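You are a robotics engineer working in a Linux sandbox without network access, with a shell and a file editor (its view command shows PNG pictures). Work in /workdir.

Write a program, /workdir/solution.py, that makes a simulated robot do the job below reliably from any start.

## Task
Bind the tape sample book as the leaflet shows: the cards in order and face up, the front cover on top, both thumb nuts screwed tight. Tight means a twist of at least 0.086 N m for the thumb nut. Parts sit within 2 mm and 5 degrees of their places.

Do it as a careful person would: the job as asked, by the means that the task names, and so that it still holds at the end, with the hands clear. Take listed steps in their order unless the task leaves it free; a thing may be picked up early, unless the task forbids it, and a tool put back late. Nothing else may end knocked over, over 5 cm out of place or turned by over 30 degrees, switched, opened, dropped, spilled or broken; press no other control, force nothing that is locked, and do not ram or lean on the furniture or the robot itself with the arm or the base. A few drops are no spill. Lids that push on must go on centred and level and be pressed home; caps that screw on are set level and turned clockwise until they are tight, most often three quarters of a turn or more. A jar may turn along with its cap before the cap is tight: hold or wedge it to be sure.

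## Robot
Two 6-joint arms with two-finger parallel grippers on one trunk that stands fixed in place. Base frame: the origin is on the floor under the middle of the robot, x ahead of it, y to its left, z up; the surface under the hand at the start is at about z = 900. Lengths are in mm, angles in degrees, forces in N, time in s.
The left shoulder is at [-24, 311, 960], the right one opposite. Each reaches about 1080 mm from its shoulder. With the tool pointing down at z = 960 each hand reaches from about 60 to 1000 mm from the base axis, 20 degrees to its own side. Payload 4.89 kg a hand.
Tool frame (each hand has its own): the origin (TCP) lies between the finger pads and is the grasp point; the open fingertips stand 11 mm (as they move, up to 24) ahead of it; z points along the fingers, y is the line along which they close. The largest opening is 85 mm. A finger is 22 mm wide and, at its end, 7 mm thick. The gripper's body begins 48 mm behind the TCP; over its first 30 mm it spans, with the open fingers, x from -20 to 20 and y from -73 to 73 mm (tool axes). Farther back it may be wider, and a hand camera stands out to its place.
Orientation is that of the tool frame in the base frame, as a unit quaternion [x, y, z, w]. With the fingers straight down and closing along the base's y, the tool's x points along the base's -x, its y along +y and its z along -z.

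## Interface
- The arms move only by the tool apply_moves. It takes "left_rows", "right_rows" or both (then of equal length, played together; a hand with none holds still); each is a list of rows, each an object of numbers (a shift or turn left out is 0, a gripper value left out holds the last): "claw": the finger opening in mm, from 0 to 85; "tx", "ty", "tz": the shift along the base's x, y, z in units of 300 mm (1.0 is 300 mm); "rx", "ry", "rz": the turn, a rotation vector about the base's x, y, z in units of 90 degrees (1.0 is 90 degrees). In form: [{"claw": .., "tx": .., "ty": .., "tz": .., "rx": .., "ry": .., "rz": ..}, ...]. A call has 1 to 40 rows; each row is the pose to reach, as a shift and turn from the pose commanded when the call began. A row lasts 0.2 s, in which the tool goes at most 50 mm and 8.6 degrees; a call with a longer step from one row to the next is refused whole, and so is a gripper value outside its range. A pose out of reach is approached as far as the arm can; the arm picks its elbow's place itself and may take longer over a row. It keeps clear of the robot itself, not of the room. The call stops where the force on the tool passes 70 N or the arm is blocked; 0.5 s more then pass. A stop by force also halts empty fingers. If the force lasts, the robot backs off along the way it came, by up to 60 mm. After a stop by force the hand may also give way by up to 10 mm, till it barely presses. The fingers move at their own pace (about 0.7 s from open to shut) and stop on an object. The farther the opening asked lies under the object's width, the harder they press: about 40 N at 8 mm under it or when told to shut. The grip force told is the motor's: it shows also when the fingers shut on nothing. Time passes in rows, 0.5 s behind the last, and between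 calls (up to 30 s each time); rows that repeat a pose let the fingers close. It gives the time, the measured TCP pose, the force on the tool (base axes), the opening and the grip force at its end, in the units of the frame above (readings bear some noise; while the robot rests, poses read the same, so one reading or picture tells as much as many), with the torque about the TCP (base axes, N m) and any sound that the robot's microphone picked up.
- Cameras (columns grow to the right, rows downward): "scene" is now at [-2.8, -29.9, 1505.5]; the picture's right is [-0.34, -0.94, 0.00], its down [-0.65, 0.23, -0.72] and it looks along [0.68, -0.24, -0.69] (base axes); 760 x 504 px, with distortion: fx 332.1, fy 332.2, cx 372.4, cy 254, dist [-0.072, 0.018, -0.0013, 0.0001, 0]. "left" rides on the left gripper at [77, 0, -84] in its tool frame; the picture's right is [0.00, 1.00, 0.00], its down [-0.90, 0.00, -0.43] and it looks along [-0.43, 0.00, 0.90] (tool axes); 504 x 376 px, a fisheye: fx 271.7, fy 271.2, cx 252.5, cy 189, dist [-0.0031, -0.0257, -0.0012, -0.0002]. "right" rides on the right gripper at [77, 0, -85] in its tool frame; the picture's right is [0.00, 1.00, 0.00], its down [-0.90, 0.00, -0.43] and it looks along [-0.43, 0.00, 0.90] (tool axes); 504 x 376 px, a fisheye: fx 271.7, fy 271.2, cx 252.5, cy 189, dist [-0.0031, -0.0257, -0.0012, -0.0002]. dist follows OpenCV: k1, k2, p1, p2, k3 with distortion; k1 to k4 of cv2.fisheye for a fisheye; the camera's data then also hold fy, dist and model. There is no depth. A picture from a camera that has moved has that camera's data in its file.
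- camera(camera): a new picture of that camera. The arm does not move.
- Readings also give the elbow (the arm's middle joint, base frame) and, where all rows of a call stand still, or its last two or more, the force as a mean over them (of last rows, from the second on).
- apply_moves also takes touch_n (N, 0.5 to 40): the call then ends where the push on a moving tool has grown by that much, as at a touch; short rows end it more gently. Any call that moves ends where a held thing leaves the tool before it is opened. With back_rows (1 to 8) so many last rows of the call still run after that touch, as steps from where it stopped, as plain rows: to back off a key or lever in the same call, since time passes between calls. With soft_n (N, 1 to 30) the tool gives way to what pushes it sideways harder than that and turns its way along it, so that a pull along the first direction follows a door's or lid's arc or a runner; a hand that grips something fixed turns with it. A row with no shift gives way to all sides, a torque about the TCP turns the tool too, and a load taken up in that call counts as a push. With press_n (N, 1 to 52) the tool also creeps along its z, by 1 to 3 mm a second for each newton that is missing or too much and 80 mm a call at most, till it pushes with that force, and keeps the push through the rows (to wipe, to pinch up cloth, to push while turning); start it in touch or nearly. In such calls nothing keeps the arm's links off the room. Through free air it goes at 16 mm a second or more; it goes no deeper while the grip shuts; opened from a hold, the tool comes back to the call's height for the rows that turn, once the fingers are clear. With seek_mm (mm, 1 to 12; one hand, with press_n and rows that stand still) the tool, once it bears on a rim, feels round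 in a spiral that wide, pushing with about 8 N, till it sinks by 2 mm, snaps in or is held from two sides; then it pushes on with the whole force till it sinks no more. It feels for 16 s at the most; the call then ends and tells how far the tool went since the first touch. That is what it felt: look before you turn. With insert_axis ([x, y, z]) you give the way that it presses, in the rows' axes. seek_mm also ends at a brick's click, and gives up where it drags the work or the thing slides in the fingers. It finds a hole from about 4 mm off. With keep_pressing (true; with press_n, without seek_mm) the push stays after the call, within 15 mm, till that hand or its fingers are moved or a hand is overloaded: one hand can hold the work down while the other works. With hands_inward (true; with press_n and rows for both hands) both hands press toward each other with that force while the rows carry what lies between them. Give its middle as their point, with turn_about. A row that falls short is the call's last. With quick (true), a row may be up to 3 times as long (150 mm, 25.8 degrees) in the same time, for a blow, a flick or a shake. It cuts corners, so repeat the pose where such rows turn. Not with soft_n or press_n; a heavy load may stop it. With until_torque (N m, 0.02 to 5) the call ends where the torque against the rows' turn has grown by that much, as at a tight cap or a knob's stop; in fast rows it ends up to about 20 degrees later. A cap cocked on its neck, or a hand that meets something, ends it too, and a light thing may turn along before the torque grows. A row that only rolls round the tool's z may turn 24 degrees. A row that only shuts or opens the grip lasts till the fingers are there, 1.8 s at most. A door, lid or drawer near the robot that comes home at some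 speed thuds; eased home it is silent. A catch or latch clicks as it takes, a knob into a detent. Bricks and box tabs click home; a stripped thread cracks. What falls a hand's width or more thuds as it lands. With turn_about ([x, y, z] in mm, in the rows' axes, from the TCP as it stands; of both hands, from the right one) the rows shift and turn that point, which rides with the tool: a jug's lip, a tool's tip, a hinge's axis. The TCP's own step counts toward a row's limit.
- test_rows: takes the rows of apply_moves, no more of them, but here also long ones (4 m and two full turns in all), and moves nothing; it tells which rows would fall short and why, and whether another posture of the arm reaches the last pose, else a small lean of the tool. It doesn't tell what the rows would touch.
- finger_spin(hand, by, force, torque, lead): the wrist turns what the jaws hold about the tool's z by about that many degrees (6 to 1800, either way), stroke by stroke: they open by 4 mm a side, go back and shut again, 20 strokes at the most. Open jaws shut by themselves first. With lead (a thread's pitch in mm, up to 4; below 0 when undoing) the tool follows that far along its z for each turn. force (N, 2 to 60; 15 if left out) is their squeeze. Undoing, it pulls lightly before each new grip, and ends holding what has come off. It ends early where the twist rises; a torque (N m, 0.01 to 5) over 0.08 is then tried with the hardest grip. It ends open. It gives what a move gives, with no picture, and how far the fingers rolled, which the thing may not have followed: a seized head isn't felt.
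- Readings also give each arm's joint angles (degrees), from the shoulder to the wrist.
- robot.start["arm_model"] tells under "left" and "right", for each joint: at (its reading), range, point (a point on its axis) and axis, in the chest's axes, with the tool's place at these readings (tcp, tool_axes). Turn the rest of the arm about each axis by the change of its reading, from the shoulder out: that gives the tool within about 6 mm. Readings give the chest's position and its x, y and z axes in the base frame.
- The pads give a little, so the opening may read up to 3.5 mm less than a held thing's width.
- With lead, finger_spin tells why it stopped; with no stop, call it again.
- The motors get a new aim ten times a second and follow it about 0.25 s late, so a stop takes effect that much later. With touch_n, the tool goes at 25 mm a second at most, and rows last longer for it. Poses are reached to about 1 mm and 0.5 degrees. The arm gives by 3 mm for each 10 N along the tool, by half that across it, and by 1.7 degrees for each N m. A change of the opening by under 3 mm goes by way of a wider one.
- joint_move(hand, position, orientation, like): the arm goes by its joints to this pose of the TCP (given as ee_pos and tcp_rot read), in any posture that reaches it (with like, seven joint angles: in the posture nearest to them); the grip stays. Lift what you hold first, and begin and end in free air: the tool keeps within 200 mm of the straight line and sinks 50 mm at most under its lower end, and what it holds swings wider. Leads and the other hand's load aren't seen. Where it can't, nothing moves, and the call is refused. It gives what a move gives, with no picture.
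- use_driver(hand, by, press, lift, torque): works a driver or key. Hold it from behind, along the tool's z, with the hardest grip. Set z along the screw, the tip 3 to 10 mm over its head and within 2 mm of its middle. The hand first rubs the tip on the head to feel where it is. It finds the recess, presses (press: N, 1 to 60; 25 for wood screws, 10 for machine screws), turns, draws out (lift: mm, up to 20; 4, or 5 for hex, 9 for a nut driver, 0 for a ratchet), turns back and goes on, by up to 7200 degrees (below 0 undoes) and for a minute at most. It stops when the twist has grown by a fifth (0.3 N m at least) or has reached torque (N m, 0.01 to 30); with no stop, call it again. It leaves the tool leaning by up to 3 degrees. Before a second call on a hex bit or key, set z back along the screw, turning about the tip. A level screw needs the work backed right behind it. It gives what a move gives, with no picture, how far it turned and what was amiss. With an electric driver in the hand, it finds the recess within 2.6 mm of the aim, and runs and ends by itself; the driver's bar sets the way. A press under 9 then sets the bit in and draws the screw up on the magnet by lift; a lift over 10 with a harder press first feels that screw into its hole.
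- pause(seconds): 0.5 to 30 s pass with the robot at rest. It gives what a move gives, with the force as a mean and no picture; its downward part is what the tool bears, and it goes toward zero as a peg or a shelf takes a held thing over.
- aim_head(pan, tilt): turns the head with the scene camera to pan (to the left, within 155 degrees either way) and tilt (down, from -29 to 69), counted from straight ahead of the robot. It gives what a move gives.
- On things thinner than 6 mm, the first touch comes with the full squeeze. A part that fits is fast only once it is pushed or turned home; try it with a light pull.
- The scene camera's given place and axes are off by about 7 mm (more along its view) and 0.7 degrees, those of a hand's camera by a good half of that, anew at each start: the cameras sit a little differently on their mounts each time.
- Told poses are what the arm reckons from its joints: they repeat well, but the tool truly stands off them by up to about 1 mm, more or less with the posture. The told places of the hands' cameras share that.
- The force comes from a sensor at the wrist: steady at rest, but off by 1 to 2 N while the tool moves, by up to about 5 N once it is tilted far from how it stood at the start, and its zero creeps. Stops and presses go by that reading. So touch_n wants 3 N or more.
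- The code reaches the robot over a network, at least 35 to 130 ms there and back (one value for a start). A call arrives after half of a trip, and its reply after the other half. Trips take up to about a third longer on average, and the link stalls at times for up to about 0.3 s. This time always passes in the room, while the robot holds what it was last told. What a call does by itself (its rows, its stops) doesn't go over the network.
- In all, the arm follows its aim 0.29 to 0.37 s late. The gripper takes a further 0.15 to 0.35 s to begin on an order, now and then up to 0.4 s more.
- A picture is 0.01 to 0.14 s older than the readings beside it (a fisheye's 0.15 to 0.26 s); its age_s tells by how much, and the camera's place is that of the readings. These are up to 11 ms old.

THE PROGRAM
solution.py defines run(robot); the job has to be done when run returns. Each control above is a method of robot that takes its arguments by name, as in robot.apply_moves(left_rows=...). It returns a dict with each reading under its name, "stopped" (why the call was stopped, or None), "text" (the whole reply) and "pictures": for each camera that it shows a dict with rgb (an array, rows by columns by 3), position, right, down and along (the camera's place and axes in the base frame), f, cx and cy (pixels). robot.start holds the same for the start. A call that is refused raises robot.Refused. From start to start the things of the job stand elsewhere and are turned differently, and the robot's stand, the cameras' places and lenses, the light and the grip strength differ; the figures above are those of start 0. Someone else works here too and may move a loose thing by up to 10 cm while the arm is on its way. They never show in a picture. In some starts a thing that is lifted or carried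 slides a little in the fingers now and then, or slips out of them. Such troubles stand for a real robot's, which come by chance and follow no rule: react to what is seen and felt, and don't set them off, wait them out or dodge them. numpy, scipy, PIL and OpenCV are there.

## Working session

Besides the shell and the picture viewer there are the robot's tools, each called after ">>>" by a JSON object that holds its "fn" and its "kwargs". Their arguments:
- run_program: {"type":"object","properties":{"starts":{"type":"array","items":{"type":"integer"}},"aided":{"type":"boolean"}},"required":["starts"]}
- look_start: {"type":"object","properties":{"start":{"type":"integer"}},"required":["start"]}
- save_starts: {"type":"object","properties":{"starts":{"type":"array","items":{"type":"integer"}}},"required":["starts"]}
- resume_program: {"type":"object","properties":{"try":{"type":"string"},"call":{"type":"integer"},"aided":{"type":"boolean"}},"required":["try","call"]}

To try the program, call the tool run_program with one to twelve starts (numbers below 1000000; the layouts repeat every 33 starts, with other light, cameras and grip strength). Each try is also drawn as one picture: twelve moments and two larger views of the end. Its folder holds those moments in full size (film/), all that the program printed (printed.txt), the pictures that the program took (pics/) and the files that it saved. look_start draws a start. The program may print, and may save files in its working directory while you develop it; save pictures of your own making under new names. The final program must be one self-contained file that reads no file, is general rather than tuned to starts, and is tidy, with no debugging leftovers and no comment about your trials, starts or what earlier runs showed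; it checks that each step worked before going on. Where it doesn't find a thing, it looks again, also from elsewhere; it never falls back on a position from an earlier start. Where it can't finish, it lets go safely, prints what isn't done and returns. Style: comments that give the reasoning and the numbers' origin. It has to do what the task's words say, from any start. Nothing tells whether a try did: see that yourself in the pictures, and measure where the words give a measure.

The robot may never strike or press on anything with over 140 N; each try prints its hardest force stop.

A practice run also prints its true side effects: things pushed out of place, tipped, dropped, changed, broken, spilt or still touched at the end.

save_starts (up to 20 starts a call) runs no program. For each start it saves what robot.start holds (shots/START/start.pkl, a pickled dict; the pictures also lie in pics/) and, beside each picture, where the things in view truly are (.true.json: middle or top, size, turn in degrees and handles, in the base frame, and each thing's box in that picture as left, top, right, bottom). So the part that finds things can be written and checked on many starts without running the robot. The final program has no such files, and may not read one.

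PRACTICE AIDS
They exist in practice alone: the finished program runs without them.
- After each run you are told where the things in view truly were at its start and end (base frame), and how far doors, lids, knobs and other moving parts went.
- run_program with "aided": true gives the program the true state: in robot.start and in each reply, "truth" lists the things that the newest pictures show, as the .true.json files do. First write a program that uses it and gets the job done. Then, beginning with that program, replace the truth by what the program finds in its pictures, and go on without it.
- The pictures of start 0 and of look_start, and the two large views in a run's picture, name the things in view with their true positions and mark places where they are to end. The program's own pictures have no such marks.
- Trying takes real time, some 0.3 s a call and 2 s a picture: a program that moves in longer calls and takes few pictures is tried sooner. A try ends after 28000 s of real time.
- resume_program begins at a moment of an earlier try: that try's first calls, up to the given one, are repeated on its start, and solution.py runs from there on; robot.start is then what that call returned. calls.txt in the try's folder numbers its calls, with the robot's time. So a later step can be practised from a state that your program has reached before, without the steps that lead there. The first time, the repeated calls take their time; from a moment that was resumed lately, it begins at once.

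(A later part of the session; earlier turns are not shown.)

```bash
cd /workdir; sed -n 268,342p src/50_job.py; cat src/30_arm.py
```

```text
        self.bumps, self.touched = [], True
        hand.travel(shifted(tool, z=15.0), claw=0.0)
        hand.lower(shifted(tool, z=max(-12.0, TABLE_Z - tip_height(tool, 0.0))), step=1.5, force=3.0)
        # 3 mm a row leave the push time to follow a sheet that slides off what it leant on.
        hand.rub(np.linspace(0, 1, int(distance(end, frame) / 3.0))[:, None] * (end - frame)[:2, 3], force=3.0)
        hand.rise(TRAVEL_Z - hand.tip_z())
        self.loose[name] = end
        return True

    def make_room(self, name):
        """Draws a sheet that can't be gripped into the open, or else a close neighbour away from it."""
        frame = self.loose[name]
        gaps = {other: beside(frame, sheet_points(other, at)).min() for other, at in self.loose.items() if other != name}
        neighbours = sorted((other for other in gaps if gaps[other] < 45.0), key=gaps.get)
        for may_meet in (False, True):
            if self.drag(name, may_meet):
                return
            for other, gain in itertools.product(neighbours, (85.0, 45.0)):
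                if self.drag(other, may_meet, lambda end: distance(end, frame) > distance(self.loose[other], frame) + gain):
                    self.loose[other] = self.sight(other, self.loose[other])
                    return
        self.drags = []
        raise Trouble(f"the {name} sheet lies out of the arm's reach")

    def choose_grip(self, name):
        """The grip for taking a sheet to the book. Where there is none, moves either and returns None."""
        hand = self.right
        usable = usable_grips(hand, grips(name), self.loose[name], self.obstacles(without=name))
        plainest = next(usable, None)
        if plainest is None or len(self.bumps) >= 2:
            return self.make_room(name)
        # Rather than lean much more than it must, the hand turns the book out of its wrist's dead angle.
        margin = np.inf if self.covers_book(name) else 12.0
        fair = itertools.chain([plainest], itertools.takewhile(lambda grip: grip.cost < plainest.cost + margin, usable))
        grip = next((grip for grip in fair if serves(hand, grip, name, self.book)), None)
        if grip is None and self.covers_book(name):
            self.make_room(name)
        elif grip is None:
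            self.slide_book(lambda book: serves(hand, plainest, name, book, spare=3.0))
        return grip

    def covers_book(self, name):
        return beside(self.book, sheet_points(name, self.loose[name])).min() < 4.0

    def look_at_held(self, name):
        """Measures where the held sheet is in the tool's axes, since it may have slid. Returns the view."""
        view = self.look()
        fits = (Fit([view], name, view.tool @ self.held, slack=(3.0, 3.0), reach=reach) for reach in (7.0, 14.0))
        fit = next((fit for fit in fits if fit.good), None)
        if fit is None or not self.holding():
            raise Trouble(f"the {name} sheet isn't in the hand as it should be")
        self.held = inverse(view.tool) @ fit.frame
        self.right.load = sheet_points(name, self.held)
        return view

    def carry(self, goal):
        self.right.travel(goal @ inverse(self.held), step=30.0, height=POST_TOP + 5.0)

    def uncover_book(self, name):
        """The book may have shifted under the sheet that is now in the hand. From right above, the
        sheet would still hide it; so it is held 80 mm aside for a look."""
        asides = (at_height(self.book @ pose((0, y, 0)), CARRY_Z) for y in (-80.0, 80.0))
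        self.carry(max(asides, key=lambda aside: (self.right.can_be(aside @ inverse(self.held), self.held_width), aside[1, 3])))
        view = self.look_at_held(name).without(place(self.right.tool, self.right.load))
        fit = Fit([view], self.top, self.book, slack=(1.0, 0.5), reach=8.0)
        if not fit.good:
            raise Trouble("the book isn't where it was")
        self.book = levelled(fit.frame, LEVEL[self.top])

    def thread(self, name):
        """Brings the holes of the held sheet over the posts and lowers it onto them."""
        hand = self.right
        self.carry(at_height(self.book, CARRY_Z))
        self.look_at_held(name)
        for offset in SEARCH[:1] + SEARCH:


# --------------------------------------------------------------------------
# The arms
# --------------------------------------------------------------------------
DOWN = np.diag([-1.0, 1.0, -1.0])      # fingers down, camera on the robot's side
# From robot.start["arm_model"], for the right arm: the base joint's place, the wrist's offset to
# the left of the arm's plane, upper arm plus forearm, and the two wrist links.
ARM_BASE = np.array([60.0, -420.0, 960.0])
WRIST_OFFSET, ARM_LENGTH, WRIST_LINK, TOOL_LENGTH = 134.0, 817.0, 100.0, 242.0
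ROLL_LIMIT = 175.0
FOREARM_RADIUS = 70.0                  # of a ball that holds the housing at the forearm's end
# The shoulder's housing hangs level with the table top. With the base joint turned outward by
# 30 degrees it meets the edge of a table that stands as near as the robot's stand allows.
BASE_LIMIT = -28.0
# Empty fingertips travel at this height: 10 mm over a nut that has just been set on its post.
TRAVEL_Z = POST_TOP + 18.0
NO_POINTS = np.zeros((0, 3))


class Trouble(Exception):
    """A step did not work; the message says why."""


def hand_boxes(opening):
    """One half of the hand (y above 0) as boxes in tool axes, each as two opposite corners:
    fingertip, finger, knuckle, links, body with wrist, camera."""
    half, tip = opening / 2, finger_reach(opening)
    return np.array([[(-11, half, tip - 15), (11, half + 8, tip)],
                     [(-11, half, tip - 38), (11, half + 14, tip - 15)],
                     [(-20, 0, -78), (20, half + 32, tip - 38)],
                     [(-12, 0, -80), (12, max(half + 32, 62), -40)],
                     [(-40, 0, -290), (40, 40, -78)],
                     [(40, 0, -115), (100, 25, -65)]], float)


@functools.lru_cache(maxsize=64)
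def hand_points(opening):
    """Points all over the hand, in tool axes."""
    shares = np.array(list(itertools.product((0, 1), (0, 1), np.linspace(0, 1, 5))))
    points = np.vstack([low + shares * (high - low) for low, high in hand_boxes(opening)])
    return np.vstack([points, points * (1, -1, 1)])


def hand_gap(tool, opening, points):
    """How near the hand at tool comes to any of these points."""
    local = place(inverse(tool), points)[:, None]
    local[..., 1] = np.abs(local[..., 1])
    boxes = hand_boxes(opening)
    outside = np.maximum(np.maximum(boxes[:, 0] - local, local - boxes[:, 1]), 0)
    return np.linalg.norm(outside, axis=-1).min(initial=np.inf)


def tip_height(tool, opening):
    """The height of the fingers' lowest corner; a finger is 22 mm wide and 7 mm thick."""
    return (tool[2, 3] + finger_reach(opening) * tool[2, 2]
            - 11.0 * abs(tool[2, 0]) - (opening / 2 + 7.0) * abs(tool[2, 1]))


def tips_at(x, y, z, opening, yaw, lean=0.0, azimuth=0.0):
    """The tool's pose with the fingertips over (x, y) and their lowest corner at height z. The hand
    is turned from DOWN by yaw; then its wrist leans towards azimuth."""
    axes = turn("z", azimuth) @ turn("y", lean) @ turn("z", yaw - azimuth) @ DOWN
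    tool = pose((x, y, z) - finger_reach(opening) * axes[:, 2], axes)
    return shifted(tool, z=z - tip_height(tool, opening))


class Hand:
    """One arm: where its tool is, where it may go, and its moves."""

    def __init__(self, robot, side):
        self.robot, self.side, self.leaflet = robot, side, None
        self.mirror = np.diag([1.0, 1.0 if side == "right" else -1.0, 1.0, 1.0])
        self.load = NO_POINTS           # points of the thing that it holds, in tool axes
        self._note(robot.start)

    def _note(self, reply, aim=None):
        """Takes the readings and returns why the call stopped. Rows count from the commanded
        pose (aim), which the tool misses by a chance 0.5 mm; so a reading corrects the aim by
        a quarter only. After a stop or out of reach, the commanded pose is the measured one."""
        def reading(name):
            return reply[f"{self.side}_{name}"]

        self.tool = pose(reading("ee_pos"), Rotation.from_quat(reading("tcp_rot")).as_matrix())
        self.opening, self.force, self.moment = reading("grip_width"), reading("ft_force"), reading("moment")
        self.aim = self.tool
        if aim is not None and not reply["stopped"]:
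            off = inverse(aim) @ self.tool
            shift, swing = off[:3, 3], rotvec(off[:3, :3])
            if self.is_pushed():
                self.aim = aim
            elif np.linalg.norm(shift) < 2.0 and np.linalg.norm(swing) < 1.2:
                self.aim = aim @ nudge(np.r_[shift, swing] / 4)
        return reply["stopped"]

    def is_pushed(self):
        """A push makes the arm give way. With nothing in touch, the force reads 5 N at most."""
        return np.linalg.norm(self.force) > 12.0

    def tip_z(self):
        return tip_height(self.tool, self.opening)

    # ---- where the arm can go --------------------------------------------
    def posture(self, tool):
        """For a tool pose: the base joint, the roll joint, and where the forearm ends.
        The left arm is worked out as the right one's mirror image."""
        tool = self.mirror @ tool @ self.mirror
        wrist = tool[:3, 3] - TOOL_LENGTH * tool[:3, 2]
        dx, dy = wrist[:2] - ARM_BASE[:2]
        base = np.arctan2(dy, dx) - np.arcsin(min(1.0, WRIST_OFFSET / np.hypot(dx, dy)))
        left = np.array([-np.sin(base), np.cos(base), 0.0])
        link = np.cross(left, tool[:3, 2])
        link /= np.linalg.norm(link)
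        roll = np.arctan2(np.cross(link, tool[:3, 0]) @ tool[:3, 2], link @ tool[:3, 0])
        return np.degrees(base), np.degrees(roll), wrist + WRIST_LINK * link - WRIST_OFFSET * left

    def wrist_points(self, tool):
        """The wrist's middle and the forearm's end."""
        return np.array([place(tool, (0, 0, -TOOL_LENGTH)), self.mirror[:3, :3] @ self.posture(tool)[2]])

    def can_be(self, tool, opening, spare=1.0):
        """Whether the arm reaches tool clear of its limits, the table and the leaflet.
        Plans ask for more to spare than the moves that carry them out."""
        base, roll, forearm = self.posture(tool)
        if (base < BASE_LIMIT - 1 + spare or abs(roll) > ROLL_LIMIT - 1 - 2 * spare
                or np.linalg.norm(forearm - ARM_BASE) > ARM_LENGTH - 4 - 6 * spare
                or forearm[2] - FOREARM_RADIUS < POST_TOP + 10 + 3 * spare):
            return False
        if self.leaflet is None:
            return True
        # The leaflet's face leans back by 36 degrees.
        y, x_from, x_to = self.leaflet
        points = np.vstack([place(tool, hand_points(opening)), self.mirror[:3, :3] @ forearm])
        before = 0.81 * (points[:, 1] - y) + 0.59 * (points[:, 2] - TABLE_Z)
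        beside = np.maximum(x_from - points[:, 0], points[:, 0] - x_to)
        gaps = np.hypot(np.maximum(before, 0), np.maximum(beside, 0))
        return bool(min(gaps.min(), gaps[-1] - FOREARM_RADIUS) > 3 + 3 * spare)

    def way(self, start, goal, step=40.0, swing=7.5):
        """Poses from start to goal, at most step mm and swing degrees apart, easing in and out.
        The roll goes the way that the wrist's stops allow, which may be the long one."""
        cross = np.cross(start[:3, 2], goal[:3, 2])
        lean = cross * np.arcsin(min(1.0, np.linalg.norm(cross))) / (np.linalg.norm(cross) + 1e-12)
        roll = yaw_of((cv2.Rodrigues(lean)[0] @ start[:3, :3]).T @ goal[:3, :3])
        (base0, roll0, _), (base1, roll1, _) = self.posture(start), self.posture(goal)
        by_joints = ((roll1 - base1) - (roll0 - base0)) * self.mirror[1, 1]
        roll = by_joints + wrap(roll - by_joints)
        shift = goal[:3, 3] - start[:3, 3]
        count = max(np.linalg.norm(shift) / step, np.hypot(np.degrees(np.linalg.norm(lean)), roll) / swing)
        strides = np.ones(max(1, int(np.ceil(count))))
        if len(strides) > 1:
            strides = np.r_[0.5, strides[1:], 0.5]
        return [pose(start[:3, 3] + t * shift, cv2.Rodrigues(t * lean)[0] @ start[:3, :3] @ turn("z", t * roll))
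                for t in np.cumsum(strides) / strides.sum()]

    def can_follow(self, frames, opening, spare=1.0):
        rolls = [self.posture(frame)[1] for frame in frames]
        return np.abs(np.diff(rolls)).max(initial=0) < 90 and all(self.can_be(f, opening, spare) for f in frames)

    # ---- moves -----------------------------------------------------------
    def play(self, frames, claw=None, **options):
        """Runs through these tool poses. Returns why it stopped early, or None."""
        # 20 rows turn by 150 degrees at most, so no rotation vector wraps round.
        for first in range(0, len(frames), 20):
            rows, part = [], frames[first:first + 20]
            for frame in part:
                values = np.r_[(frame[:3, 3] - self.aim[:3, 3]) / 300, rotvec(frame[:3, :3] @ self.aim[:3, :3].T) / 90]
                rows.append(dict(zip(("tx", "ty", "tz", "rx", "ry", "rz"), values.tolist())))
                if claw is not None:
                    rows[-1]["claw"] = float(claw)
            reply = self.robot.apply_moves(**{f"{self.side}_rows": rows}, **options)
            # While it presses, the robot moves the commanded pose by itself.
            stopped = self._note(reply, None if "press_n" in options else part[-1])
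            if stopped:
                return stopped
        return None

    def follow(self, frames, claw=None):
        """Plays poses through free air. It rests at the end, since pictures are 0.25 s old."""
        stopped = self.play(frames + frames[-1:], claw)
        if stopped or self.is_pushed() or np.linalg.norm(self.tool[:3, 3] - frames[-1][:3, 3]) > 14.0:
            raise Trouble(stopped or f"the {self.side} arm is held back")

    def move(self, goal, claw=None, step=40.0, swing=7.5):
        self.follow(self.way(self.aim, goal, step, swing), claw)

    def rise(self, by, step=15.0):
        self.move(shifted(self.aim, z=by), step=step)

    def lower(self, goal, step, force=4.0):
        """Goes down to goal, or until something bears; returns how far above goal it ends.
        The force reading is noisy in motion, so a touch counts when it comes twice at one height."""
        for _ in range(8):
            before = self.tool[2, 3]
            stopped = self.play(self.way(self.aim, goal, step), touch_n=force)
            if not stopped or before - self.tool[2, 3] < 0.6:
                break
        return self.tool[2, 3] - goal[2, 3]

    def set_claw(self, opening):
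        self.play([self.aim] * 2, np.clip(opening, 0.0, 85.0))

    def travel(self, goal, claw=None, step=40.0, height=TRAVEL_Z):
        """Up until the fingertips and their load are at height, across, and down to goal. A large
        turn is made well to the left of the leaflet, and as far left as the shoulder needs."""
        opening = self.opening if claw is None else claw
        swing = np.linalg.norm(rotvec(self.aim[:3, :3].T @ goal[:3, :3]))
        if distance(goal, self.aim) < 4.0 and swing < 4.0:
            return self.move(goal, claw, step=15.0)

        def too_low(tool):
            lowest = place(tool, self.load)[:, 2].min(initial=tip_height(tool, min(opening, self.opening)))
            return max(0.0, height - lowest)

        start, end = (shifted(tool, z=too_low(tool)) for tool in (self.aim, goal))
        routes = [[end]] if swing < 25 else []
        for left, near in itertools.product((0.0, 60.0, 120.0, 180.0), (end, start)):
            y = near[1, 3] if self.leaflet is None else max(near[1, 3], self.leaflet[0] + 110.0)
            hub = [pose((np.clip(near[0, 3], 450.0, 750.0), y + left, max(start[2, 3], end[2, 3])), tool[:3, :3])
                   for tool in (start, end)]
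            lift = max(map(too_low, self.way(*hub)))
            routes.append([shifted(tool, z=lift) for tool in hub] + [end])
        if start[2, 3] > self.aim[2, 3] + 1.0:
            self.move(start, step=15.0)
        for route in routes:
            stops = [self.aim, *route, goal]
            legs = [self.way(a, b, step) for a, b in zip(stops, stops[1:]) if not np.allclose(a, b, atol=1e-6)]
            frames = [frame for leg in legs for frame in leg + leg[-1:]][:-1] or [goal]
            if self.can_follow(frames, opening, spare=0.0):
                return self.follow(frames, claw)
        raise Trouble("there is no clear way for the arm")

    def press(self, depth):
        """Aims this much deeper than the surface that the tool touches; the arm's give makes the force."""
        goal = shifted(self.aim, z=-depth)
        if not self.play(self.way(self.aim, goal, step=2.5) + [goal]):
            self.aim = goal

    def rub(self, shifts, force):
        """Moves level through these shifts (x, y) while the fingertips keep pressing with force."""
        self.play([shifted(self.aim, *shift) for shift in shifts], press_n=force)
        self.rest()

    def spin(self, degrees, torque):
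        """Turns a nut clockwise, following its thread. Returns why it stopped early, or None."""
        return self._note(self.robot.finger_spin(hand=self.side, by=degrees, force=15, torque=torque, lead=NUT_PITCH))

    def rest(self):
        """Stands still for a moment, which gives steady force readings."""
        self._note(self.robot.pause(seconds=0.6), self.aim)
```

```bash
cd /workdir; cat src/40_plan.py; cat dev/mkresume.sh; cat dev/wrap.py; cat /tmp/tw.py
```

```text
# --------------------------------------------------------------------------
# Plans: how to take hold of things. Obstacles are clouds of points.
# --------------------------------------------------------------------------
CARRY_Z = POST_TOP + 16.0       # of a carried sheet's top face; the fingertips then pass 6 mm over the posts
NUT_OPENING = 32.0              # 7 mm to spare on each side of a nut
NUT_TIPS = 2.5                  # the fingertips hold a nut this far above its underside: by its whole head
FREE_STROKE, HELD_STROKE = 180, 120     # degrees: finger_spin's full stroke, and one that is asked for singly


def sheet_points(name, frame):
    body = grid(np.linspace(-HALF_LENGTH, HALF_LENGTH, 26), np.linspace(-HALF_WIDTH, HALF_WIDTH, 8)).reshape(-1, 3)
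    tab = [(TAB_X[name] + x, -HALF_WIDTH - TAB_OUT, 0) for x in (-TAB_HALF, 0, TAB_HALF) if name in CARDS]
    return place(frame, np.vstack([body, *tab]))


def rail_points(frame):
    """The rest's two rails under a card that lies on it: 10 mm wide, and as long as the cards' spacing."""
    points = place(frame, grid((-57.0, -47.0, 47.0, 57.0), np.linspace(-44.0, 44.0, 12)).reshape(-1, 3))
    points[:, 2] = RAIL_TOP
    return points


def beside(frame, points):
    """How far each point lies outside a sheet at frame (with room for any tab), seen from above."""
    local = place(inverse(levelled(frame, 0.0)), points)[:, :2] + (0.0, TAB_OUT / 2)
    return (np.abs(local) - (HALF_LENGTH, HALF_WIDTH + TAB_OUT / 2)).max(axis=1)


def fingers_fit(tool, opening, obstacles):
    """Whether the hand keeps off the table, and 3 mm aside of the obstacles. Fingertips may
    graze the top of a thing, as they must to pick a card off it."""
    return tip_height(tool, opening) > TABLE_Z - 0.8 and hand_gap(tool, opening, obstacles - (0, 0, 4.0)) > 3.0


class Grip:
    """The fingers take a sheet by its long edges. flip tells at which end the camera is, pitch
    (degrees) how the hand leans along the sheet, along (mm) where the pads hold it, and under (mm)
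    how far they reach under it: the deeper the firmer, if there is room."""

    def __init__(self, name, flip, pitch, along, under):
        axes = turn("y", pitch) @ turn("z", 0 if flip else 180) @ DOWN
        self.along = along
        self.cost = abs(pitch) + abs(along) / 3 + 2 * flip + {7.0: 0, 3.0: 25, 0.5: 60}[under]
        if under == 7.0:
            # The tips must stay over the stack while the holes are 6 mm on the posts.
            under = max(min(under, POST_TOP - 7.2 - LEVEL[name] + THICK[name]), 3.0 + abs(pitch) / 12)
        depth = THICK[name] + under
        # A leaning pad crosses the sheet's edge with one corner; lower is that corner's side.
        lower, slope, sunk = np.sign(pitch) or 1.0, np.tan(np.radians(abs(pitch))), depth - THICK[name] / 2
        half = (min(sunk / (slope + 1e-9), 22.0 * np.cos(np.radians(pitch))) + sunk * slope) / 2
        # The pad must bear on 10 mm of the edge, and clear the index tab or bear squarely on it.
        from_tab = abs(along - TAB_X.get(name, 999))
        on_tab = from_tab <= max(half - 5.0, 3.0)
        self.sound = half > 5.0 and (on_tab or from_tab >= TAB_HALF + half + 3.0)
        self.cost += 3 * on_tab
        self.width = 2 * HALF_WIDTH + TAB_OUT * on_tab
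        self.opening = self.width + 16.0
        corner = np.array([along + lower * (half - sunk * slope), -TAB_OUT / 2 * on_tab, -depth])
        tip = corner - lower * 11.0 * turn("y", pitch)[:, 0]
        self.tool = pose(tip - finger_reach(self.width - 2) * axes[:, 2], axes)      # in the sheet's frame


@functools.lru_cache(maxsize=None)
def grips(name):
    """All sound grips on a sheet, the plainest first."""
    choices = itertools.product((0, 1), range(-36, 37, 3), range(-30, 31, 3), (7.0, 3.0, 0.5))
    return sorted((grip for grip in itertools.starmap(functools.partial(Grip, name), choices) if grip.sound),
                  key=lambda grip: grip.cost)


def usable_grips(hand, choices, frame, obstacles, spare=1.0):
    """Those of choices with which the hand can pick up a sheet at frame."""
    nearby = obstacles[beside(frame, obstacles) < 150.0]
    for grip in choices:
        tool = frame @ grip.tool
        if (tip_height(tool, grip.width) > TABLE_Z - 0.8
                and hand.can_follow([tool, levelled(frame, CARRY_Z) @ grip.tool], grip.opening, spare)
                and all(fingers_fit(tool, opening, nearby) for opening in (grip.width, grip.opening))):
            yield grip


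def serves(hand, grip, name, book, spare=1.0):
    """Whether a sheet in this grip can be brought down on the book."""
    low, high = (at_height(book, z) @ grip.tool for z in (LEVEL[name] + 3.0, CARRY_Z))
    camera_z = place(low, (77.0, 0.0, -85.0))[2]
    return camera_z > RAIL_TOP + 40.0 and hand.can_follow([low, high], grip.opening, spare)


def plan_drag(hand, name, frame, obstacles, table_edge, may_meet, suits):
    """How shut fingertips, pressing on a sheet, draw it to a place that suits and where it can be
    gripped: the tool's pose at the start, and the sheet's at the end. None if there is no way.
    may_meet allows the sheet to brush against other things as it goes."""
    underside = sheet_points(name, frame)[:, 2].min() - THICK[name]
    ahead = obstacles[(obstacles[:, 2] > underside + 1.5) & (beside(frame, obstacles) > -1.0)]
    ends = []
    # The ways include the one along the rails to the next card's place, 88 mm on.
    for way, direction in itertools.product((25, 40, 55, 70, 88, 110), yaw_of(frame) + np.arange(0.0, 360.0, 22.5)):
        path = [shifted(frame, *(t * way * turn("z", direction)[:2, 0])) for t in np.linspace(0, 1, 6)[1:]]
        met = ahead[np.any([beside(step, ahead) < 0.0 for step in path], axis=0)]
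        below = obstacles[beside(path[-1], obstacles) < 2.0]
        end = levelled(path[-1], below[:, 2].max(initial=TABLE_Z) + THICK[name])
        # Best is a short way to a level bed: bare table, or something under both ends.
        bed = place(inverse(end), below[below[:, 2] > end[2, 3] - THICK[name] - 1.0])[:, 0]
        rocks = len(bed) > 0 and not bed.min() < -20.0 < 20.0 < bed.max()
        on_table = end[2, 3] < POST_TOP and sheet_points(name, end)[:, 1].max() < table_edge
        if on_table and (len(met) > 0) == may_meet and suits(end):
            ends.append((way + 3 * len(met) + 70 * rocks, end))
    for _, end in sorted(ends, key=lambda entry: entry[0]):
        if next(usable_grips(hand, grips(name)[::7], end, obstacles, spare=2.0), None) is None:
            continue
        shift = (end - frame)[:2, 3]
        # A hand that leans to the left reaches nearer to the shoulder and the leaflet.
        for lean, along, yaw in itertools.product((0, 20, 35), (0, -20, 20, -40, 40), (0, 90, -90)):
            tool = tips_at(*place(frame, (along, 0, 0)), 0.0, yaw, lean, 90.0)
            if (hand.can_follow([shifted(tool, z=40.0), tool, shifted(tool, *shift)], 0.0)
                    and all(fingers_fit(shifted(tool, *(t * shift)), 0.0, obstacles) for t in np.linspace(0, 1, 6))):
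                return tool, end
    return None


def plan_slide(hand, book, obstacles, table_edge, suits):
    """The shortest slide of the book to a pose that suits, 8 mm clear of the obstacles:
    the tool's pose at its start and its end, and the book's pose then."""
    shifts = itertools.product(range(-40, 41, 20), range(-20, 161, 20), range(-90, 91, 15))
    for dx, dy, dyaw in sorted(shifts, key=lambda s: np.hypot(s[0], s[1]) + abs(s[2]))[1:]:
        path = [shifted(book @ lying(0, 0, 0, t * dyaw), t * dx, t * dy) for t in np.linspace(0, 1, 9)]
        if (sheet_points("back", path[-1])[:, 1].max() > table_edge
                or any(beside(frame, obstacles).min() < 8.0 for frame in path[2:])):
            continue
        for flip in (180.0, 0.0):
            tools = [tips_at(*frame[:2, 3], TABLE_Z + 0.5, 2 * HALF_WIDTH, yaw_of(frame) + flip) for frame in path]
            if hand.can_follow(tools, 76.0) and fingers_fit(tools[0], 76.0, obstacles) and suits(path[-1]):
                return tools[0], tools[-1], path[-1]
    return None


def plan_nut_shift(hand, nut, obstacles, spots):
    """How to take a nut that has fallen over or stands hemmed in, and set it down at one of the free
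    spots, turned towards upright. Returns both tool poses and the nut's width in the grip, or None.

    Near the table the hand can lean by 30 degrees to its camera's side and by 57 to the other.
    A turn of 72 degrees is enough: the nut then settles from its side onto its foot, or from
    its head onto its side, since its middle of mass tips over at 34 and at 62 degrees."""
    tilt, head, floor = tilt_of(nut), place(nut, (0, 0, 8.0)), nut_points(nut)[:, 2].min()
    azimuths = [bearing(nut[:, 2])] if 10 < tilt < 170 else range(0, 360, 30)
    # Each way: the hand's lean towards the nut's top, its yaw, the turn, and the width.
    ways = [(lean, yaw, min(tilt, lean + (57 if yaw else 30)), 2 * NUT_RADIUS)
            for lean, yaw in ((0, 180), (0, 0), (15, 180), (30, 180), (24, 0), (42, 0))]
    ways = [way for way in ways if way[2] >= min(tilt, 72.0)]
    # Failing these, it is only taken out into the open; one that has rolled against something, by its ends.
    ways += [(0, yaw, 0, 2 * NUT_RADIUS) for yaw in (180, 0)] + [(0, yaw, 0, NUT_HEIGHT) for yaw in (90, -90) if 80 < tilt < 100]
    for (lean, yaw, swing, width), offset, azimuth in itertools.product(ways, (3, -3, 0, 6, -6), azimuths):
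        centre = head if width > NUT_HEIGHT else place(nut, (0, 0, NUT_HEIGHT / 2))
        tool = tips_at(*centre[:2], floor + 0.8, width, azimuth + yaw, lean, azimuth)
        # Slide it level until the nut's centre lies offset mm beside the pads' middle line.
        level = tool[:3, 0] * (1, 1, 0)
        tool = shifted(tool, *(level * (place(inverse(tool), centre)[0] - offset) / (level @ level)))
        if not (place(inverse(tool), centre)[2] < finger_reach(width) + 0.5
                and hand.can_follow([tool, shifted(tool, z=60.0)], width + 15.0)
                and all(fingers_fit(tool, opening, obstacles) for opening in (width, width + 15.0))):
            continue
        # One that stays on its side is laid with its top towards the robot, from where it is easiest to right.
        best = wrap(180.0 - azimuth) if swing == 0 and 10 < tilt < 170 else 0.0
        for spot, heading in itertools.product(spots, sorted(range(-180, 180, 30), key=lambda h: abs(wrap(h - best)))):
            down = pose(spot, turn("z", azimuth + heading) @ turn("y", -swing) @ turn("z", -azimuth)) @ shifted(tool, *-centre)
            lowest = nut_points(down @ inverse(tool) @ nut)[:, 2].min()
            drop = lowest - tip_height(down, width)         # by which the fingers would touch first
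            down = shifted(down, z=TABLE_Z - lowest + max(drop, 0.0))
            if (drop < 2.0 and hand.can_follow([down, shifted(down, z=60.0)], width + 15.0, spare=2.0)
                    and fingers_fit(down, width + 15.0, obstacles)):
                return tool, down, width
    return None


def strokes(hand, book, post, stroke):
    """Ways to stand for turning the nut on a post: the hand's first yaw, and its poses over a stroke.
    finger_spin rolls clockwise from there, and up to 15 degrees more where it tightens."""
    x, y, z = place(book, POSTS[post])
    for yaw in sorted(range(-180, 180, 15), key=lambda yaw: abs(yaw - 90)):
        tools = [tips_at(x, y, z + NUT_TIPS, 2 * NUT_RADIUS, yaw - a) for a in range(-15, stroke + 31, 15)]
        if hand.can_follow(tools, NUT_OPENING):
            yield yaw, tools


def holds(right, left, book, post, spare=1.0):
    """Ways to hold the book down while the right hand turns the nut on this post: the pose in which
    the left fingertips press on the cover's far corner, and the right hand's first yaw. The left
    hand leans to the left and turns its slim side to the right one. The wrists must stay 170 mm
    apart, or the robot holds the arm back."""
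    nut, other = place(book, POSTS[post]), nut_points(book @ pose(POSTS[1 - post]))
    corner = place(book, (-np.sign(POSTS[post, 0]) * 60.0, -12.0, 0.0))
    ways = list(strokes(right, book, post, HELD_STROKE)) if corner[1] > nut[1] - 35.0 + 2 * spare else []
    for azimuth, lean in itertools.product((105, 90, 120, 75, 135, 60), (35.0, 40.0)) if ways else ():
        tool = tips_at(*corner, 0.0, bearing(corner + 50.0 * turn("z", azimuth)[:, 0] - nut) + 180.0, lean, azimuth)
        approach = [tool] + [shifted(tool, z=20.0) @ pose((0, 0, -back)) for back in (0, 40, 80, 120)]
        wrists = left.wrist_points(tool)[:, None] - right.wrist_points(ways[0][1][0])
        if (np.linalg.norm(wrists, axis=-1).min() < 168.0 + 2 * spare or wrists[..., 1].min() < 80.0
                or hand_gap(tool, 0.0, other) < 5.0 or not left.can_follow(approach, 0.0, spare)):
            continue
        for yaw, tools in ways:
            swept = np.vstack([place(t, hand_points(NUT_OPENING)) for t in tools])
            if all(hand_gap(t, 0.0, swept) > 12.0 + 2 * spare for t in approach):
                yield tool, yaw
                break
#!/bin/bash
# mkresume.sh RUN STATE_CALL [extra]: build a solution.py that goes on from the saved state
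cat > /tmp/resume.py <<X

def _prepare(self):
    S = pickle.load(open('/workdir/runs/$1/state_$2.pkl', 'rb'))
    self.right.leaflet = S.pop('leaflet'); self.__dict__.update(S)
    self.optics.error, self.optics.wood = pickle.load(open('/workdir/runs/$1/optics.pkl', 'rb'))
    pickle.dump((self.optics.error, self.optics.wood), open('optics.pkl', 'wb'))
    return True
Binder.prepare = _prepare
_bind = Binder.bind
Binder.bind = lambda self, name: name not in self.loose or _bind(self, name)
X
shift; shift
/workdir/dev/build.sh dev /tmp/resume.py "$@"


# ======================= dev tracing (not part of the final program) =======================
import sys, pickle, time as _time
LOG = open('log.txt', 'w')
np.set_printoptions(precision=2, suppress=True, linewidth=200)
def log(*a): print(*a, file=LOG, flush=True)
def _who():
    f, names = sys._getframe(2), []
    while f:
        n = f.f_code.co_name
        if n not in ('play', 'follow', 'run', '_run', 'persist', '<lambda>', '__init__', 'call') and f.f_code.co_filename == _who.__code__.co_filename: names.append(n)
        f = f.f_back
    return '<'.join(names[:4])
def _truth(r):
    T = r.get('truth')
    return (T['things'] if isinstance(T, dict) else T) or []
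class Spy:
    def __init__(self, robot):
        self.r, self.start, self.Refused, self.n = robot, robot.start, robot.Refused, 0
        self.seen, self.views, self.last = {}, [], robot.start
    def __getattr__(self, name):
        fn = getattr(self.r, name)
        def call(**kw):
            self.n += 1
            try: r = fn(**kw)
            except self.Refused as e:
                log(self.n, name, _who(), 'REFUSED', e); raise
            side = 'left' if 'left_rows' in kw else 'right'
            if name == 'camera':
                p = r['pictures']['right']
                self.views.append(dict(n=self.n, p=self.last['right_ee_pos'], q=self.last['right_tcp_rot'], w=self.last['right_grip_width'], truth=_truth(r), pic={k: v for k, v in p.items() if k != 'rgb'}, who=_who()))
                pickle.dump(self.views, open('views.pkl', 'wb'))
                log(self.n, 'camera', _who(), len(self.views) - 1)
            else:
                self.last = r
                extra = [(k, r[k]) for k in r if 'sound' in k or 'heard' in k or k in ('fingers rolled', 'strokes')]
                log(self.n, 't%.0f' % r['time_s'], side[0].upper(), name[:5], _who(), r[side + '_ee_pos'], 'F', r[side + '_ft_force'], 'Mz', r[side + '_moment'][2], 'w', r[side + '_grip_width'],
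                    'j', r[side + '_joint angles'][0], r[side + '_joint angles'][-1], 'STOP ' + r['stopped'][:100] if r['stopped'] else '', extra or '')
            for t in (t for t in _truth(r) if 'yaw' in t and 'tilt' in t):
                key = t['name'] if t['name'] not in ('thumb nut', 'card rest') else (t['name'], tuple(np.round(np.array(t['centre']) / 4)))
                v = np.r_[t['centre'], t['yaw'] if t['name'] != 'thumb nut' else 0, t['tilt']]
                if name == 'camera' and (key not in self.seen or np.abs(wrap(v - self.seen[key])).max() > 2.5):
                    log('      TRUE', t['name'], t['centre'], t['yaw'], t['tilt']); self.seen[key] = v
            return r
        return call
def _trace(cls, text):
    init = cls.__init__
    def traced(self, *a, **k):
        init(self, *a, **k)
        who = sys._getframe(1).f_code.co_name
        if who not in ('find_sheet', 'calibrate', 'prepare'): log('     ', cls.__name__, who, text(self))
    cls.__init__ = traced
_trace(Fit, lambda f: '%s %s yaw %.2f tilt %.2f share %.2f %s' % (f.name, f.frame[:3, 3].round(2), yaw_of(f.frame), tilt_of(f.frame), f.share, f.sides))
_trace(NutFit, lambda f: '%s share %.2f %s' % (f.frame[:3, 3].round(2), f.share, f.good))
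_calibrate = calibrate
def calibrate(o, v, s):
    m = _calibrate(o, v, s); log('   CAL', m, o.error, {n: f[2, 3] for n, f in s.items()}); pickle.dump((o.error, o.wood), open('optics.pkl', 'wb')); return m
_persist = Binder.persist
def _p(self, step, *a):
    log('STEP', getattr(step, '__name__', ''), *a); r = _persist(self, step, *a)
    pickle.dump({k: v for k, v in self.__dict__.items() if k in ('top', 'book', 'loose', 'nuts', 'rails', 'homes', 'table_edge', 'turned')} | dict(leaflet=self.right.leaflet), open('state_%d.pkl' % self.robot.n, 'wb'))
    return r
Binder.persist = _p
_print = print
def print(*a, **k):
    _print(*a, **k)
    if 'file' not in k: _print('PRINT', *a, file=LOG, flush=True)
_run = run
def run(robot):
    try: _run(Spy(robot))
    except Exception:
        import traceback; t = traceback.format_exc(); log(t); _print('CRASH', t[-500:])
import re,sys,glob,pickle,os
import numpy as np
for s in (2026,2021,2005,2019,2001):
    run=f'runs/027_start{s}'; L=open(run+'/log.txt').read().split('\n'); V={v['n']:v for v in pickle.load(open(run+'/views.pkl','rb'))}
    i=next(k for k,l in enumerate(L) if l.startswith('STEP tighten 0')); out=[]
    for l in L[i:]:
        if 'camera' in l and 'nut_on' in l:
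            T=V[int(l.split()[0])]['truth']; b=[t for t in T if t['name']=='front cover']; n=sorted([t for t in T if t['name']=='thumb nut'],key=lambda t:-t['centre'][0])
            if b: out.append('\n  book%d rel%s'%(b[0]['yaw'],[int((t['yaw']-b[0]['yaw']+180)%360-180) for t in n]))
        if 'finge spin' in l: out.append('spin%s%s'%(re.search(r"rolled', ([-\d.]+)",l).group(1) if 'rolled' in l else '', '!' if 'STOP' in l else ''))
        if ' press<' in l: out.append('P'+re.search(r'F \[(.*?)\]',l).group(1).split(',')[2])
        if 'measure_twist' in l: out.append(re.search(r'Mz (\S+)',l).group(1))
        if 'STEP' in l: out.append('\n '+l)
    print(s,*out[:220])
```

```bash
cd /workdir; python3 /tmp/tw.py; ls runs/027_start2021 | head -50; grep -n "STEP" runs/027_start2021/log.txt; tail -30 runs/027_start2021/printed.txt
```

```text
2026 
 STEP tighten 0 
  book167 rel[107, -37] P 15.5 spin120.0 spin120.0 spin120.0 spin16.0! -0.01 -0.04 0.09 0.11 0.05 0.06 0.05 0.04 0.08 0.1 0.1 -0.04 
 STEP tighten 1 
  book165 rel[116, -37] P 14.0 spin120.0 spin120.0 spin120.0 spin120.0 spin120.0 spin19.0! -0.01 0.03 0.07 0.0 0.05 0.06 0.07 0.1 0.09 0.06 0.09 -0.03 
  book165 rel[116, -30] P 14.8 spin63.0! -0.01 -0.01 -0.02 0.0 0.04 0.04 0.1 0.11 0.08 0.04 0.05 -0.02
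2021 
 STEP tighten 0 
  book36 rel[-141, -122] P 18.9 spin120.0 spin120.0 spin120.0 spin120.0 spin120.0 spin120.0 spin120.0 spin120.0 0.01 0.0 0.09 0.08 0.05 0.09 0.1 0.16 0.08 0.11 0.08 0.0 
 STEP tighten 1 
  book-9 rel[-140, -103] P 19.6 spin120.0 spin120.0 spin120.0 spin120.0 spin120.0 spin120.0 spin120.0 spin120.0 0.0 0.0 0.07 0.05 0.05 0.07 0.11 0.1 0.07 0.08 0.08 0.0 
  book-9 rel[-126, -104] P 20.0 spin120.0 spin120.0 spin120.0 spin120.0 spin120.0 spin120.0 spin120.0 spin120.0 0.02 0.02 0.1 0.09 0.03 0.07 0.09 0.13 0.07 0.08 0.07 0.01 
  book-9 rel[-127, -104] P 16.9 spin120.0 spin120.0 spin120.0 spin120.0 spin120.0 spin120.0 spin120.0 spin120.0 0.02 0.0 0.08 0.08 0.06 0.0 0.08 0.12 0.12 0.11 0.06 0.01 
  book-9 rel[-128, -104] P 19.2 spin120.0 spin120.0 spin120.0 spin120.0 spin120.0 spin120.0 spin120.0 spin120.0 0.02 0.02 0.1 0.08 0.07 0.05 0.11 0.12 0.12 0.13 0.09 0.01 
  book-10 rel[-128, -103] P 16.9 spin120.0 spin120.0 spin120.0 spin120.0 spin120.0 spin120.0 spin120.0 spin120.0 0.02 0.0 0.13 0.1 0.07 0.04 0.02 0.09 0.14 0.08 0.1 0.02
2005 
 STEP tighten 0 
  book22 rel[-144, -163] P 19.3 spin120.0 spin120.0 spin120.0 spin46.0! -0.02 -0.01 0.06 0.11 0.06 0.07 0.1 0.08 0.07 0.11 0.13 0.0 
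 STEP tighten 1 
  book-9 rel[-144, -146] P 21.1 spin120.0 spin120.0 spin120.0 spin79.0! -0.01 0.0 0.11 0.05 0.07 0.05 0.06 0.07 0.09 0.09 0.12 -0.01
2019 
 STEP tighten 0 
  book-157 rel[-180, -174] P 14.1 spin120.0 spin120.0 spin120.0 spin81.0! 0.01 0.01 0.13 0.15 0.12 0.07 0.1 0.03 0.06 0.08 0.1 -0.01 
 STEP tighten 1 
  book-157 rel[-169, -174] P 15.1 spin120.0 spin120.0 spin80.0! 0.0 0.01 0.01 0.04 0.08 0.11 0.13 0.11 0.1 0.08 -0.02 0.0
2001 
 STEP tighten 0 
  book167 rel[16, 29] P 19.2 spin120.0 spin120.0 spin77.0! 0.0 0.0 0.14 0.15 0.15 0.17 0.0 
 STEP tighten 1 
  book167 rel[23, 29] P 16.5 spin120.0 spin120.0 spin85.0! 0.0 0.01 0.13 0.12 0.13 0.16 0.0
calls.txt
film
film.png
log.txt
optics.pkl
pics
printed.txt
solution.py
state_118.pkl
state_140.pkl
state_160.pkl
state_18.pkl
state_180.pkl
state_200.pkl
state_251.pkl
state_304.pkl
state_381.pkl
state_53.pkl
state_646.pkl
state_74.pkl
state_95.pkl
views.pkl
1:STEP prepare
38:STEP bind red
93:STEP bind orange
128:STEP bind yellow
163:STEP bind green
200:STEP bind blue
236:STEP bind purple
270:STEP bind pink
304:STEP bind front
338:STEP start_nut 0
404:STEP start_nut 1
482:STEP tighten 0
598:STEP tighten 1
Nut 1 bears a twist of 0.15 N m.
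Trouble: nut 2 bears only 0.11 N m
Trouble: nut 2 bears only 0.11 N m
Trouble: nut 2 bears only 0.10 N m
Trouble: nut 2 bears only 0.11 N m
Nut 2 bears a twist of 0.12 N m.
The book is bound and both nuts are tight.
```

```bash
cd /workdir; cat src/20_vision.py | sed -n 1,270p
```

```text
# --------------------------------------------------------------------------
# Pictures
# --------------------------------------------------------------------------
# Colours as (log R/G, log B/G) less the same of the table's wood. Taken so, they
# stay within about 0.1 whatever the light, the shadows and the colour cast.
HUES = {"wood": (0.0, 0.0), "grey": (-0.25, 0.50), "red": (0.80, 0.38), "orange": (0.38, -0.23),
        "yellow": (0.0, -0.58), "green": (-0.75, -0.19), "purple": (0.13, 1.08),
        "pink": (0.31, 0.59), "blue": (-0.51, 0.99), "navy": (-0.40, 0.81)}
HUE_SPREAD = 0.13
# Both covers and the blue card count as one colour; their print tells them apart.
BLUISH = ("back", "front", "blue")


def tone_table(strength):
    """The camera squeezes highlights, which pales them; this table undoes that."""
    value = np.arange(256) / 255.0
    linear = np.where(value < 0.04045, value / 12.92, ((value + 0.055) / 1.055) ** 2.4)
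    return ((linear / (1.0 - strength * linear) + 0.004) ** (1 / 2.2)).astype(np.float32)


# At 0.7 shade scales all channels alike; at 0.4 the blur of an edge is even on both sides.
HUE_TONE, EDGE_TONE = tone_table(0.7), tone_table(0.4)
CLIPPED = np.log(HUE_TONE[254])
# Dark colours come out paler: a hue is in full at a pixel value of 205, and 0.53 of that at 40.
# Not so the wood-like ones, since the light in the shade comes off the wood.
DEPTH_OF_HUE = np.interp(np.arange(256), (40, 205), (0.53, 1.0))
WOOD_LIKE = ("wood", "orange", "yellow")


def hue_of(logs):
    return logs[..., [0, 2]] - logs[..., [1]]


def sample(image, pixels):
    pixels = pixels.astype(np.float32)
    rows = pixels.reshape(-1, pixels.shape[-2], 2)
    values = cv2.remap(image, rows[..., 0], rows[..., 1], cv2.INTER_LINEAR)
    return values.reshape(pixels.shape[:-1] + image.shape[2:])


class Optics:
    """What all pictures of the hand camera share: the error of its told place (shift, turn)
    and lens (focal length and bend in percent, centre in pixels), and the wood's hue."""

    def __init__(self):
        self.error = np.zeros(10)
        self.wood = None


class View:
    """One picture of the hand camera, with the tool's pose and opening at that moment."""

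    def __init__(self, picture, tool, opening, optics):
        axes = np.array([picture["right"], picture["down"], picture["along"]], float).T
        # The picture's own position stands about 1 mm off the TCP's readings, which the moves
        # go by. So the camera is placed from the TCP, at its told mount (camera axes here).
        self.told = pose(tool[:3, 3] + axes @ (0.0, -33.2, -109.1), Rotation.from_matrix(axes).as_matrix())
        self.focal = np.array([picture["f"], picture["fy"]], float)
        self.centre = np.array([picture["cx"], picture["cy"]], float)
        self.dist = np.array(picture["dist"], float)
        self.tool, self.opening, self.optics = tool, opening, optics
        rgb = np.asarray(picture["rgb"], np.uint8)
        smooth, self.mixing = (cv2.GaussianBlur(tone[rgb], (0, 0), 0.7) for tone in (HUE_TONE, EDGE_TONE))
        self.logs = np.minimum(np.log(smooth), CLIPPED)
        top = self.logs.max(axis=2, keepdims=True)
        self.deepened = (top + (self.logs - top) / np.interp(top, np.log(HUE_TONE), DEPTH_OF_HUE)).astype(np.float32)
        self.free = self._free_of_hand()
        self.blown = float((rgb[..., 1] >= 252)[self.free > 0].mean())
        self._chances = None

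    def eye(self):
        return (self.told @ nudge(self.optics.error))[:3, 3]

    def project(self, points, error=None):
        """Pixels of points in the base frame, by OpenCV's fisheye model."""
        error = self.optics.error if error is None else error
        camera = self.told @ nudge(error)
        seen = (points - camera[:3, 3]) @ camera[:3, :3]
        radius = np.hypot(seen[..., 0], seen[..., 1]) + 1e-9
        angle = np.arctan2(radius, seen[..., 2])
        square, k = angle ** 2, self.dist
        bent = angle * (1 + square * (k[0] + error[7] / 100 + square * (k[1] + square * (k[2] + square * k[3]))))
        focal = self.focal * (1 + error[6] / 100)
        return seen[..., :2] * (bent / radius)[..., None] * focal + self.centre + error[8:10]

    def _free_of_hand(self):
        """1 where the picture shows the room, 0 on the gripper and outside the lens circle."""
        height, width = self.logs.shape[:2]
        free = np.zeros((height, width), np.uint8)
        cv2.circle(free, tuple(int(c) for c in self.centre), 262, 1, -1)
        free[:2], free[-2:], free[:, :2], free[:, -2:] = 0, 0, 0, 0
        half, tip = self.opening / 2, finger_reach(self.opening)
        # Each part is the hull of its sections (half size in x, y from, y to, z), tool axes.
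        parts = [[(10, y, y + 10, -48), (24, y, y + 10, -80)] for y in range(-40, 40, 10)]
        for side in (-1, 1):
            knuckle = (14, side * (half - 1), side * (half + 32), tip - 42)
            parts.append([(11, side * half, side * (half + 8), tip), (11, side * half, side * (half + 14), tip - 38)])
            parts.append([knuckle, (20, side * (half - 1), side * (half + 8), tip - 46), (20, side * 11, side * 50, -56)])
        hand = np.zeros_like(free)
        for sections in parts:
            corners = [(sign * x, y, z) for x, *ys, z in sections for y in ys for sign in (-1, 1)]
            pixels = self.project(place(self.tool, corners)).round().astype(np.int32)
            cv2.fillConvexPoly(hand, cv2.convexHull(pixels), 1)
        free[cv2.dilate(hand, np.ones((11, 11), np.uint8)) > 0] = 0
        return free.astype(np.float32)

    def without(self, rim):
        """This view, less what the points of rim enclose (a thing in the hand)."""
        hidden = np.zeros(self.free.shape, np.uint8)
        cv2.fillConvexPoly(hidden, cv2.convexHull(self.project(rim).round().astype(np.int32)), 1)
        other = copy.copy(self)
        other.free = self.free * (cv2.dilate(hidden, np.ones((9, 9), np.uint8)) == 0)
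        return other

    def shows(self, points):
        return sample(self.free, self.project(points)) > 0.99

    def off(self, colour):
        """For each pixel, how far its hue is off this colour's, and by how much that colour's strongest
        channel would overflow there. Its weakest one, the last to clip, tells the brightness."""
        logs = self.logs if colour in WOOD_LIKE else self.deepened
        shares = np.insert(self.optics.wood + HUES[colour], 1, 0.0).astype(np.float32)
        expected = logs[..., [shares.argmin()]] + (shares - shares.min())
        return hue_of(logs - np.minimum(expected, CLIPPED)), np.maximum(expected[..., shares.argmax()] - CLIPPED, 0)

    def chance(self, colour):
        """For each pixel, how likely it has this colour (or that of this sheet)."""
        if self._chances is None:
            # The wood is the brightest thing about, so it may well be blown out where nothing else is.
            cost = np.stack([(off ** 2).sum(-1) / HUE_SPREAD ** 2 + (overflow / (0.6 if name == "wood" else 0.28)) ** 2
                             for name in HUES for off, overflow in [self.off(name)]]) / 2
            odds = np.exp(cost.min(0) - cost)
            self._chances = dict(zip(HUES, odds / odds.sum(0)))
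            self._chances["bluish"] = self._chances["blue"] + self._chances["navy"]
        return self._chances["bluish" if colour in BLUISH else colour]


def wood_hue(views):
    """The commonest warm hue in a strip under the hand, of pixels that are neither dark nor clipped."""
    logs = np.concatenate([view.logs[:, 200:305][view.free[:, 200:305] > 0] for view in views])
    hues = hue_of(logs[(logs[:, 0] > np.log(HUE_TONE[140])) & (logs[:, 0] < np.log(HUE_TONE[251]))])
    hues = hues[hues[:, 1] < -0.25]
    mode = np.median(hues, axis=0)
    for radius in (0.3, 0.2, 0.15):
        mode = np.median(hues[np.linalg.norm(hues - mode, axis=1) < radius], axis=0)
    return mode


def from_above(views, layer, points):
    """layer(view) drawn onto a level grid of points and averaged over the views, the steepest counting most."""
    total, weight = np.zeros(points.shape[:2], np.float32), np.zeros(points.shape[:2], np.float32)
    for view in views:
        pixels = view.project(points)
        ray = view.eye() - points
        steepness = np.clip(ray[..., 2] / np.linalg.norm(ray, axis=-1), 0, 1)
        share = (sample(view.free, pixels) * steepness ** 4).astype(np.float32)
        total += share * sample(layer(view), pixels)
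        weight += share
    return total / np.maximum(weight, 1e-4)


# --------------------------------------------------------------------------
# Finding sheets: a template gives the rough place, the outline the exact one.
# --------------------------------------------------------------------------
def rough_sheets(views, name, window, z, count):
    """The best few places for a sheet of this colour at height z, within
    window = (x from, x to, y from, y to). The spine's side is still open."""
    step, rim = 2.5, 90.0
    xs, ys = np.arange(window[0] - rim, window[1] + rim, step), np.arange(window[2] - rim, window[3] + rim, step)
    colour = from_above(views, lambda view: view.chance(name), grid(xs, ys, z))
    cell = grid(np.arange(-rim, rim + 1, step), np.arange(-rim, rim + 1, step))
    best, best_yaw = np.full(colour.shape, -1.0, np.float32), np.zeros(colour.shape)
    for yaw in np.arange(0.0, 180.0, 5.0):
        local = np.abs(cell @ turn("z", yaw))
        outside = np.maximum(local[..., 0] - HALF_LENGTH, local[..., 1] - HALF_WIDTH)
        # The print pales the middle of a sheet, so its border counts most.
        inner = np.where(outside < -7, 0.3, 1.0) * (outside < 0)
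        around = (outside > 2) & (outside < 10)
        score = cv2.filter2D(colour, -1, (inner / inner.sum() - around / around.sum()).astype(np.float32))
        best_yaw[score > best] = yaw
        best = np.maximum(best, score)
    margin = int(rim / step)
    best[:margin], best[-margin:], best[:, :margin], best[:, -margin:] = -1, -1, -1, -1
    found = []
    while len(found) < count and best.max() > 0.15:
        row, column = np.unravel_index(best.argmax(), best.shape)
        found.append(lying(xs[column], ys[row], z, best_yaw[row, column]))
        cv2.circle(best, (int(column), int(row)), int(40 / step), -1.0, -1)
    return found


def outline(name):
    """Points on a sheet's top edge and their outward normals, clear of corners and tab."""
    points = []
    for x in np.arange(-69.0, 70.0, 3.0):
        points.append((x, HALF_WIDTH, 0, 0, 1, 0))
        if abs(x - TAB_X.get(name, 999)) > TAB_HALF + 3:
            points.append((x, -HALF_WIDTH, 0, 0, -1, 0))
    for y, side in itertools.product(np.arange(-21.0, 22.0, 2.0), (-1, 1)):
        points.append((side * HALF_LENGTH, y, 0, side, 0, 0))
    points = np.array(points, float)
    return points[:, :3], points[:, 3:]


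class Edges:
    """Where one view shows the outline of a sheet that lies about at frame (within reach mm)."""

    def __init__(self, view, name, frame, reach):
        points, normals = outline(name)
        pixels = view.project(place(frame, points))
        along = view.project(place(frame, points + np.cross(normals, (0, 0, 1)))) - pixels
        along /= np.linalg.norm(along, axis=1, keepdims=True)
        across = along[:, ::-1] * (1, -1)
        scale = ((view.project(place(frame, points + normals)) - pixels) * across).sum(1)
        across *= np.sign(scale)[:, None]
        # A side face in view is a dimmer strip of the same colour. It moves the edge
        # outward by about a third of its width and makes it less sure.
        side = np.maximum(((view.project(place(frame, points - (0, 0, THICK[name]))) - pixels) * across).sum(1), 0)
        points[side > 0, 2] = -THICK[name] / 3
        pixels += across * side[:, None] / 3

        def profile(image, offsets):
            lines = pixels[:, None] + offsets[..., None] * across[:, None]
            return sum(sample(image, lines + shift * along[:, None]) for shift in (-1, 0, 1)) / 3

        # First, to a pixel or so: where the sheet's colour ends.
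        limit = np.maximum(np.abs(scale) * reach, 2.0)
        offsets = np.arange(-np.ceil(limit.max()), np.ceil(limit.max()) + 0.1, 0.5)
        inside, outside = (sum(profile(view.chance(name), offsets + sign * d) for d in (1, 2, 3)) / 3 for sign in (-1, 1))
        step = np.where(np.abs(offsets) <= limit[:, None], inside - outside, 0)
        rough = offsets[step.argmax(1)][:, None]
        near = np.arange(-4.0, 4.1, 0.5)
        self.visible = int((profile(view.free, near[None]) > 0.99).all(1).sum())
        found = (step.max(1) > 0.3) & (profile(view.free, rough + near) > 0.99).all(1)

        # Then exactly: mix the channels so that what lies beyond the edge cancels, lit or
        # shaded. What is left is the sheet alone, and its steepest fall is the edge.
        light = profile(view.mixing, rough + near).astype(float)
        own, beyond = light[:, near <= -2.5].mean(1), light[:, near >= 2]
        clutter = np.einsum("nsi,nsj->nij", beyond, beyond) / beyond.shape[1]
        clutter += (0.05 * np.linalg.norm(own, axis=1) + 0.003)[:, None, None] ** 2 * np.eye(3)
        mix = np.linalg.solve(clutter, own[..., None])[..., 0]
        sheet = np.einsum("nsi,ni->ns", light, mix) / ((own * mix).sum(1, keepdims=True) + 1e-9)
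        fall = sheet[:, :-2] - sheet[:, 2:]
        best = fall[:, 2:-2].argmax(1) + 2
        left, middle, right = (fall[np.arange(len(fall)), best + i] for i in (-1, 0, 1))
        found &= (middle >= np.maximum(left, right)) & (middle > 0.12)
        offset = rough[:, 0] + near[best + 1] + 0.25 * (left - right) / np.minimum(left - 2 * middle + right, -1e-9)
        self.view, self.points, self.normals, self.across = view, points[found], normals[found], across[found]
        self.pixels = (pixels + offset[:, None] * across)[found]
        self.trust = 1 / np.hypot(1.0, 0.7 * side[found])

    def misses(self, frame, swell, error=None):
        """Pixels by which the outline of a sheet at frame misses these edges, weighted by
        trust. Blur makes a sheet look larger or smaller all round, by swell pixels."""
        miss = self.view.project(place(frame, self.points), error) - self.pixels
        return ((miss * self.across).sum(1) + swell) * self.trust


class Fit:
    """A sheet's pose fitted to its outline in some views. slack tells how far its height (mm)
    and tilt (degrees) may be expected to differ from the guess, reach how far off the guess is."""

    def __init__(self, views, name, guess, slack=(10.0, 8.0), reach=5.0):
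        self.name, self.frame = name, guess
        spread = np.array([30.0, 30.0, slack[0], slack[1], slack[1], 15.0, 0.15])
        values = np.zeros(7)
        for search in (reach, reach * 0.6, reach * 0.3, 1.0):
            self.edges = [Edges(view, name, self.frame, search) for view in views]
            soft = max(0.4, search / 3)
```

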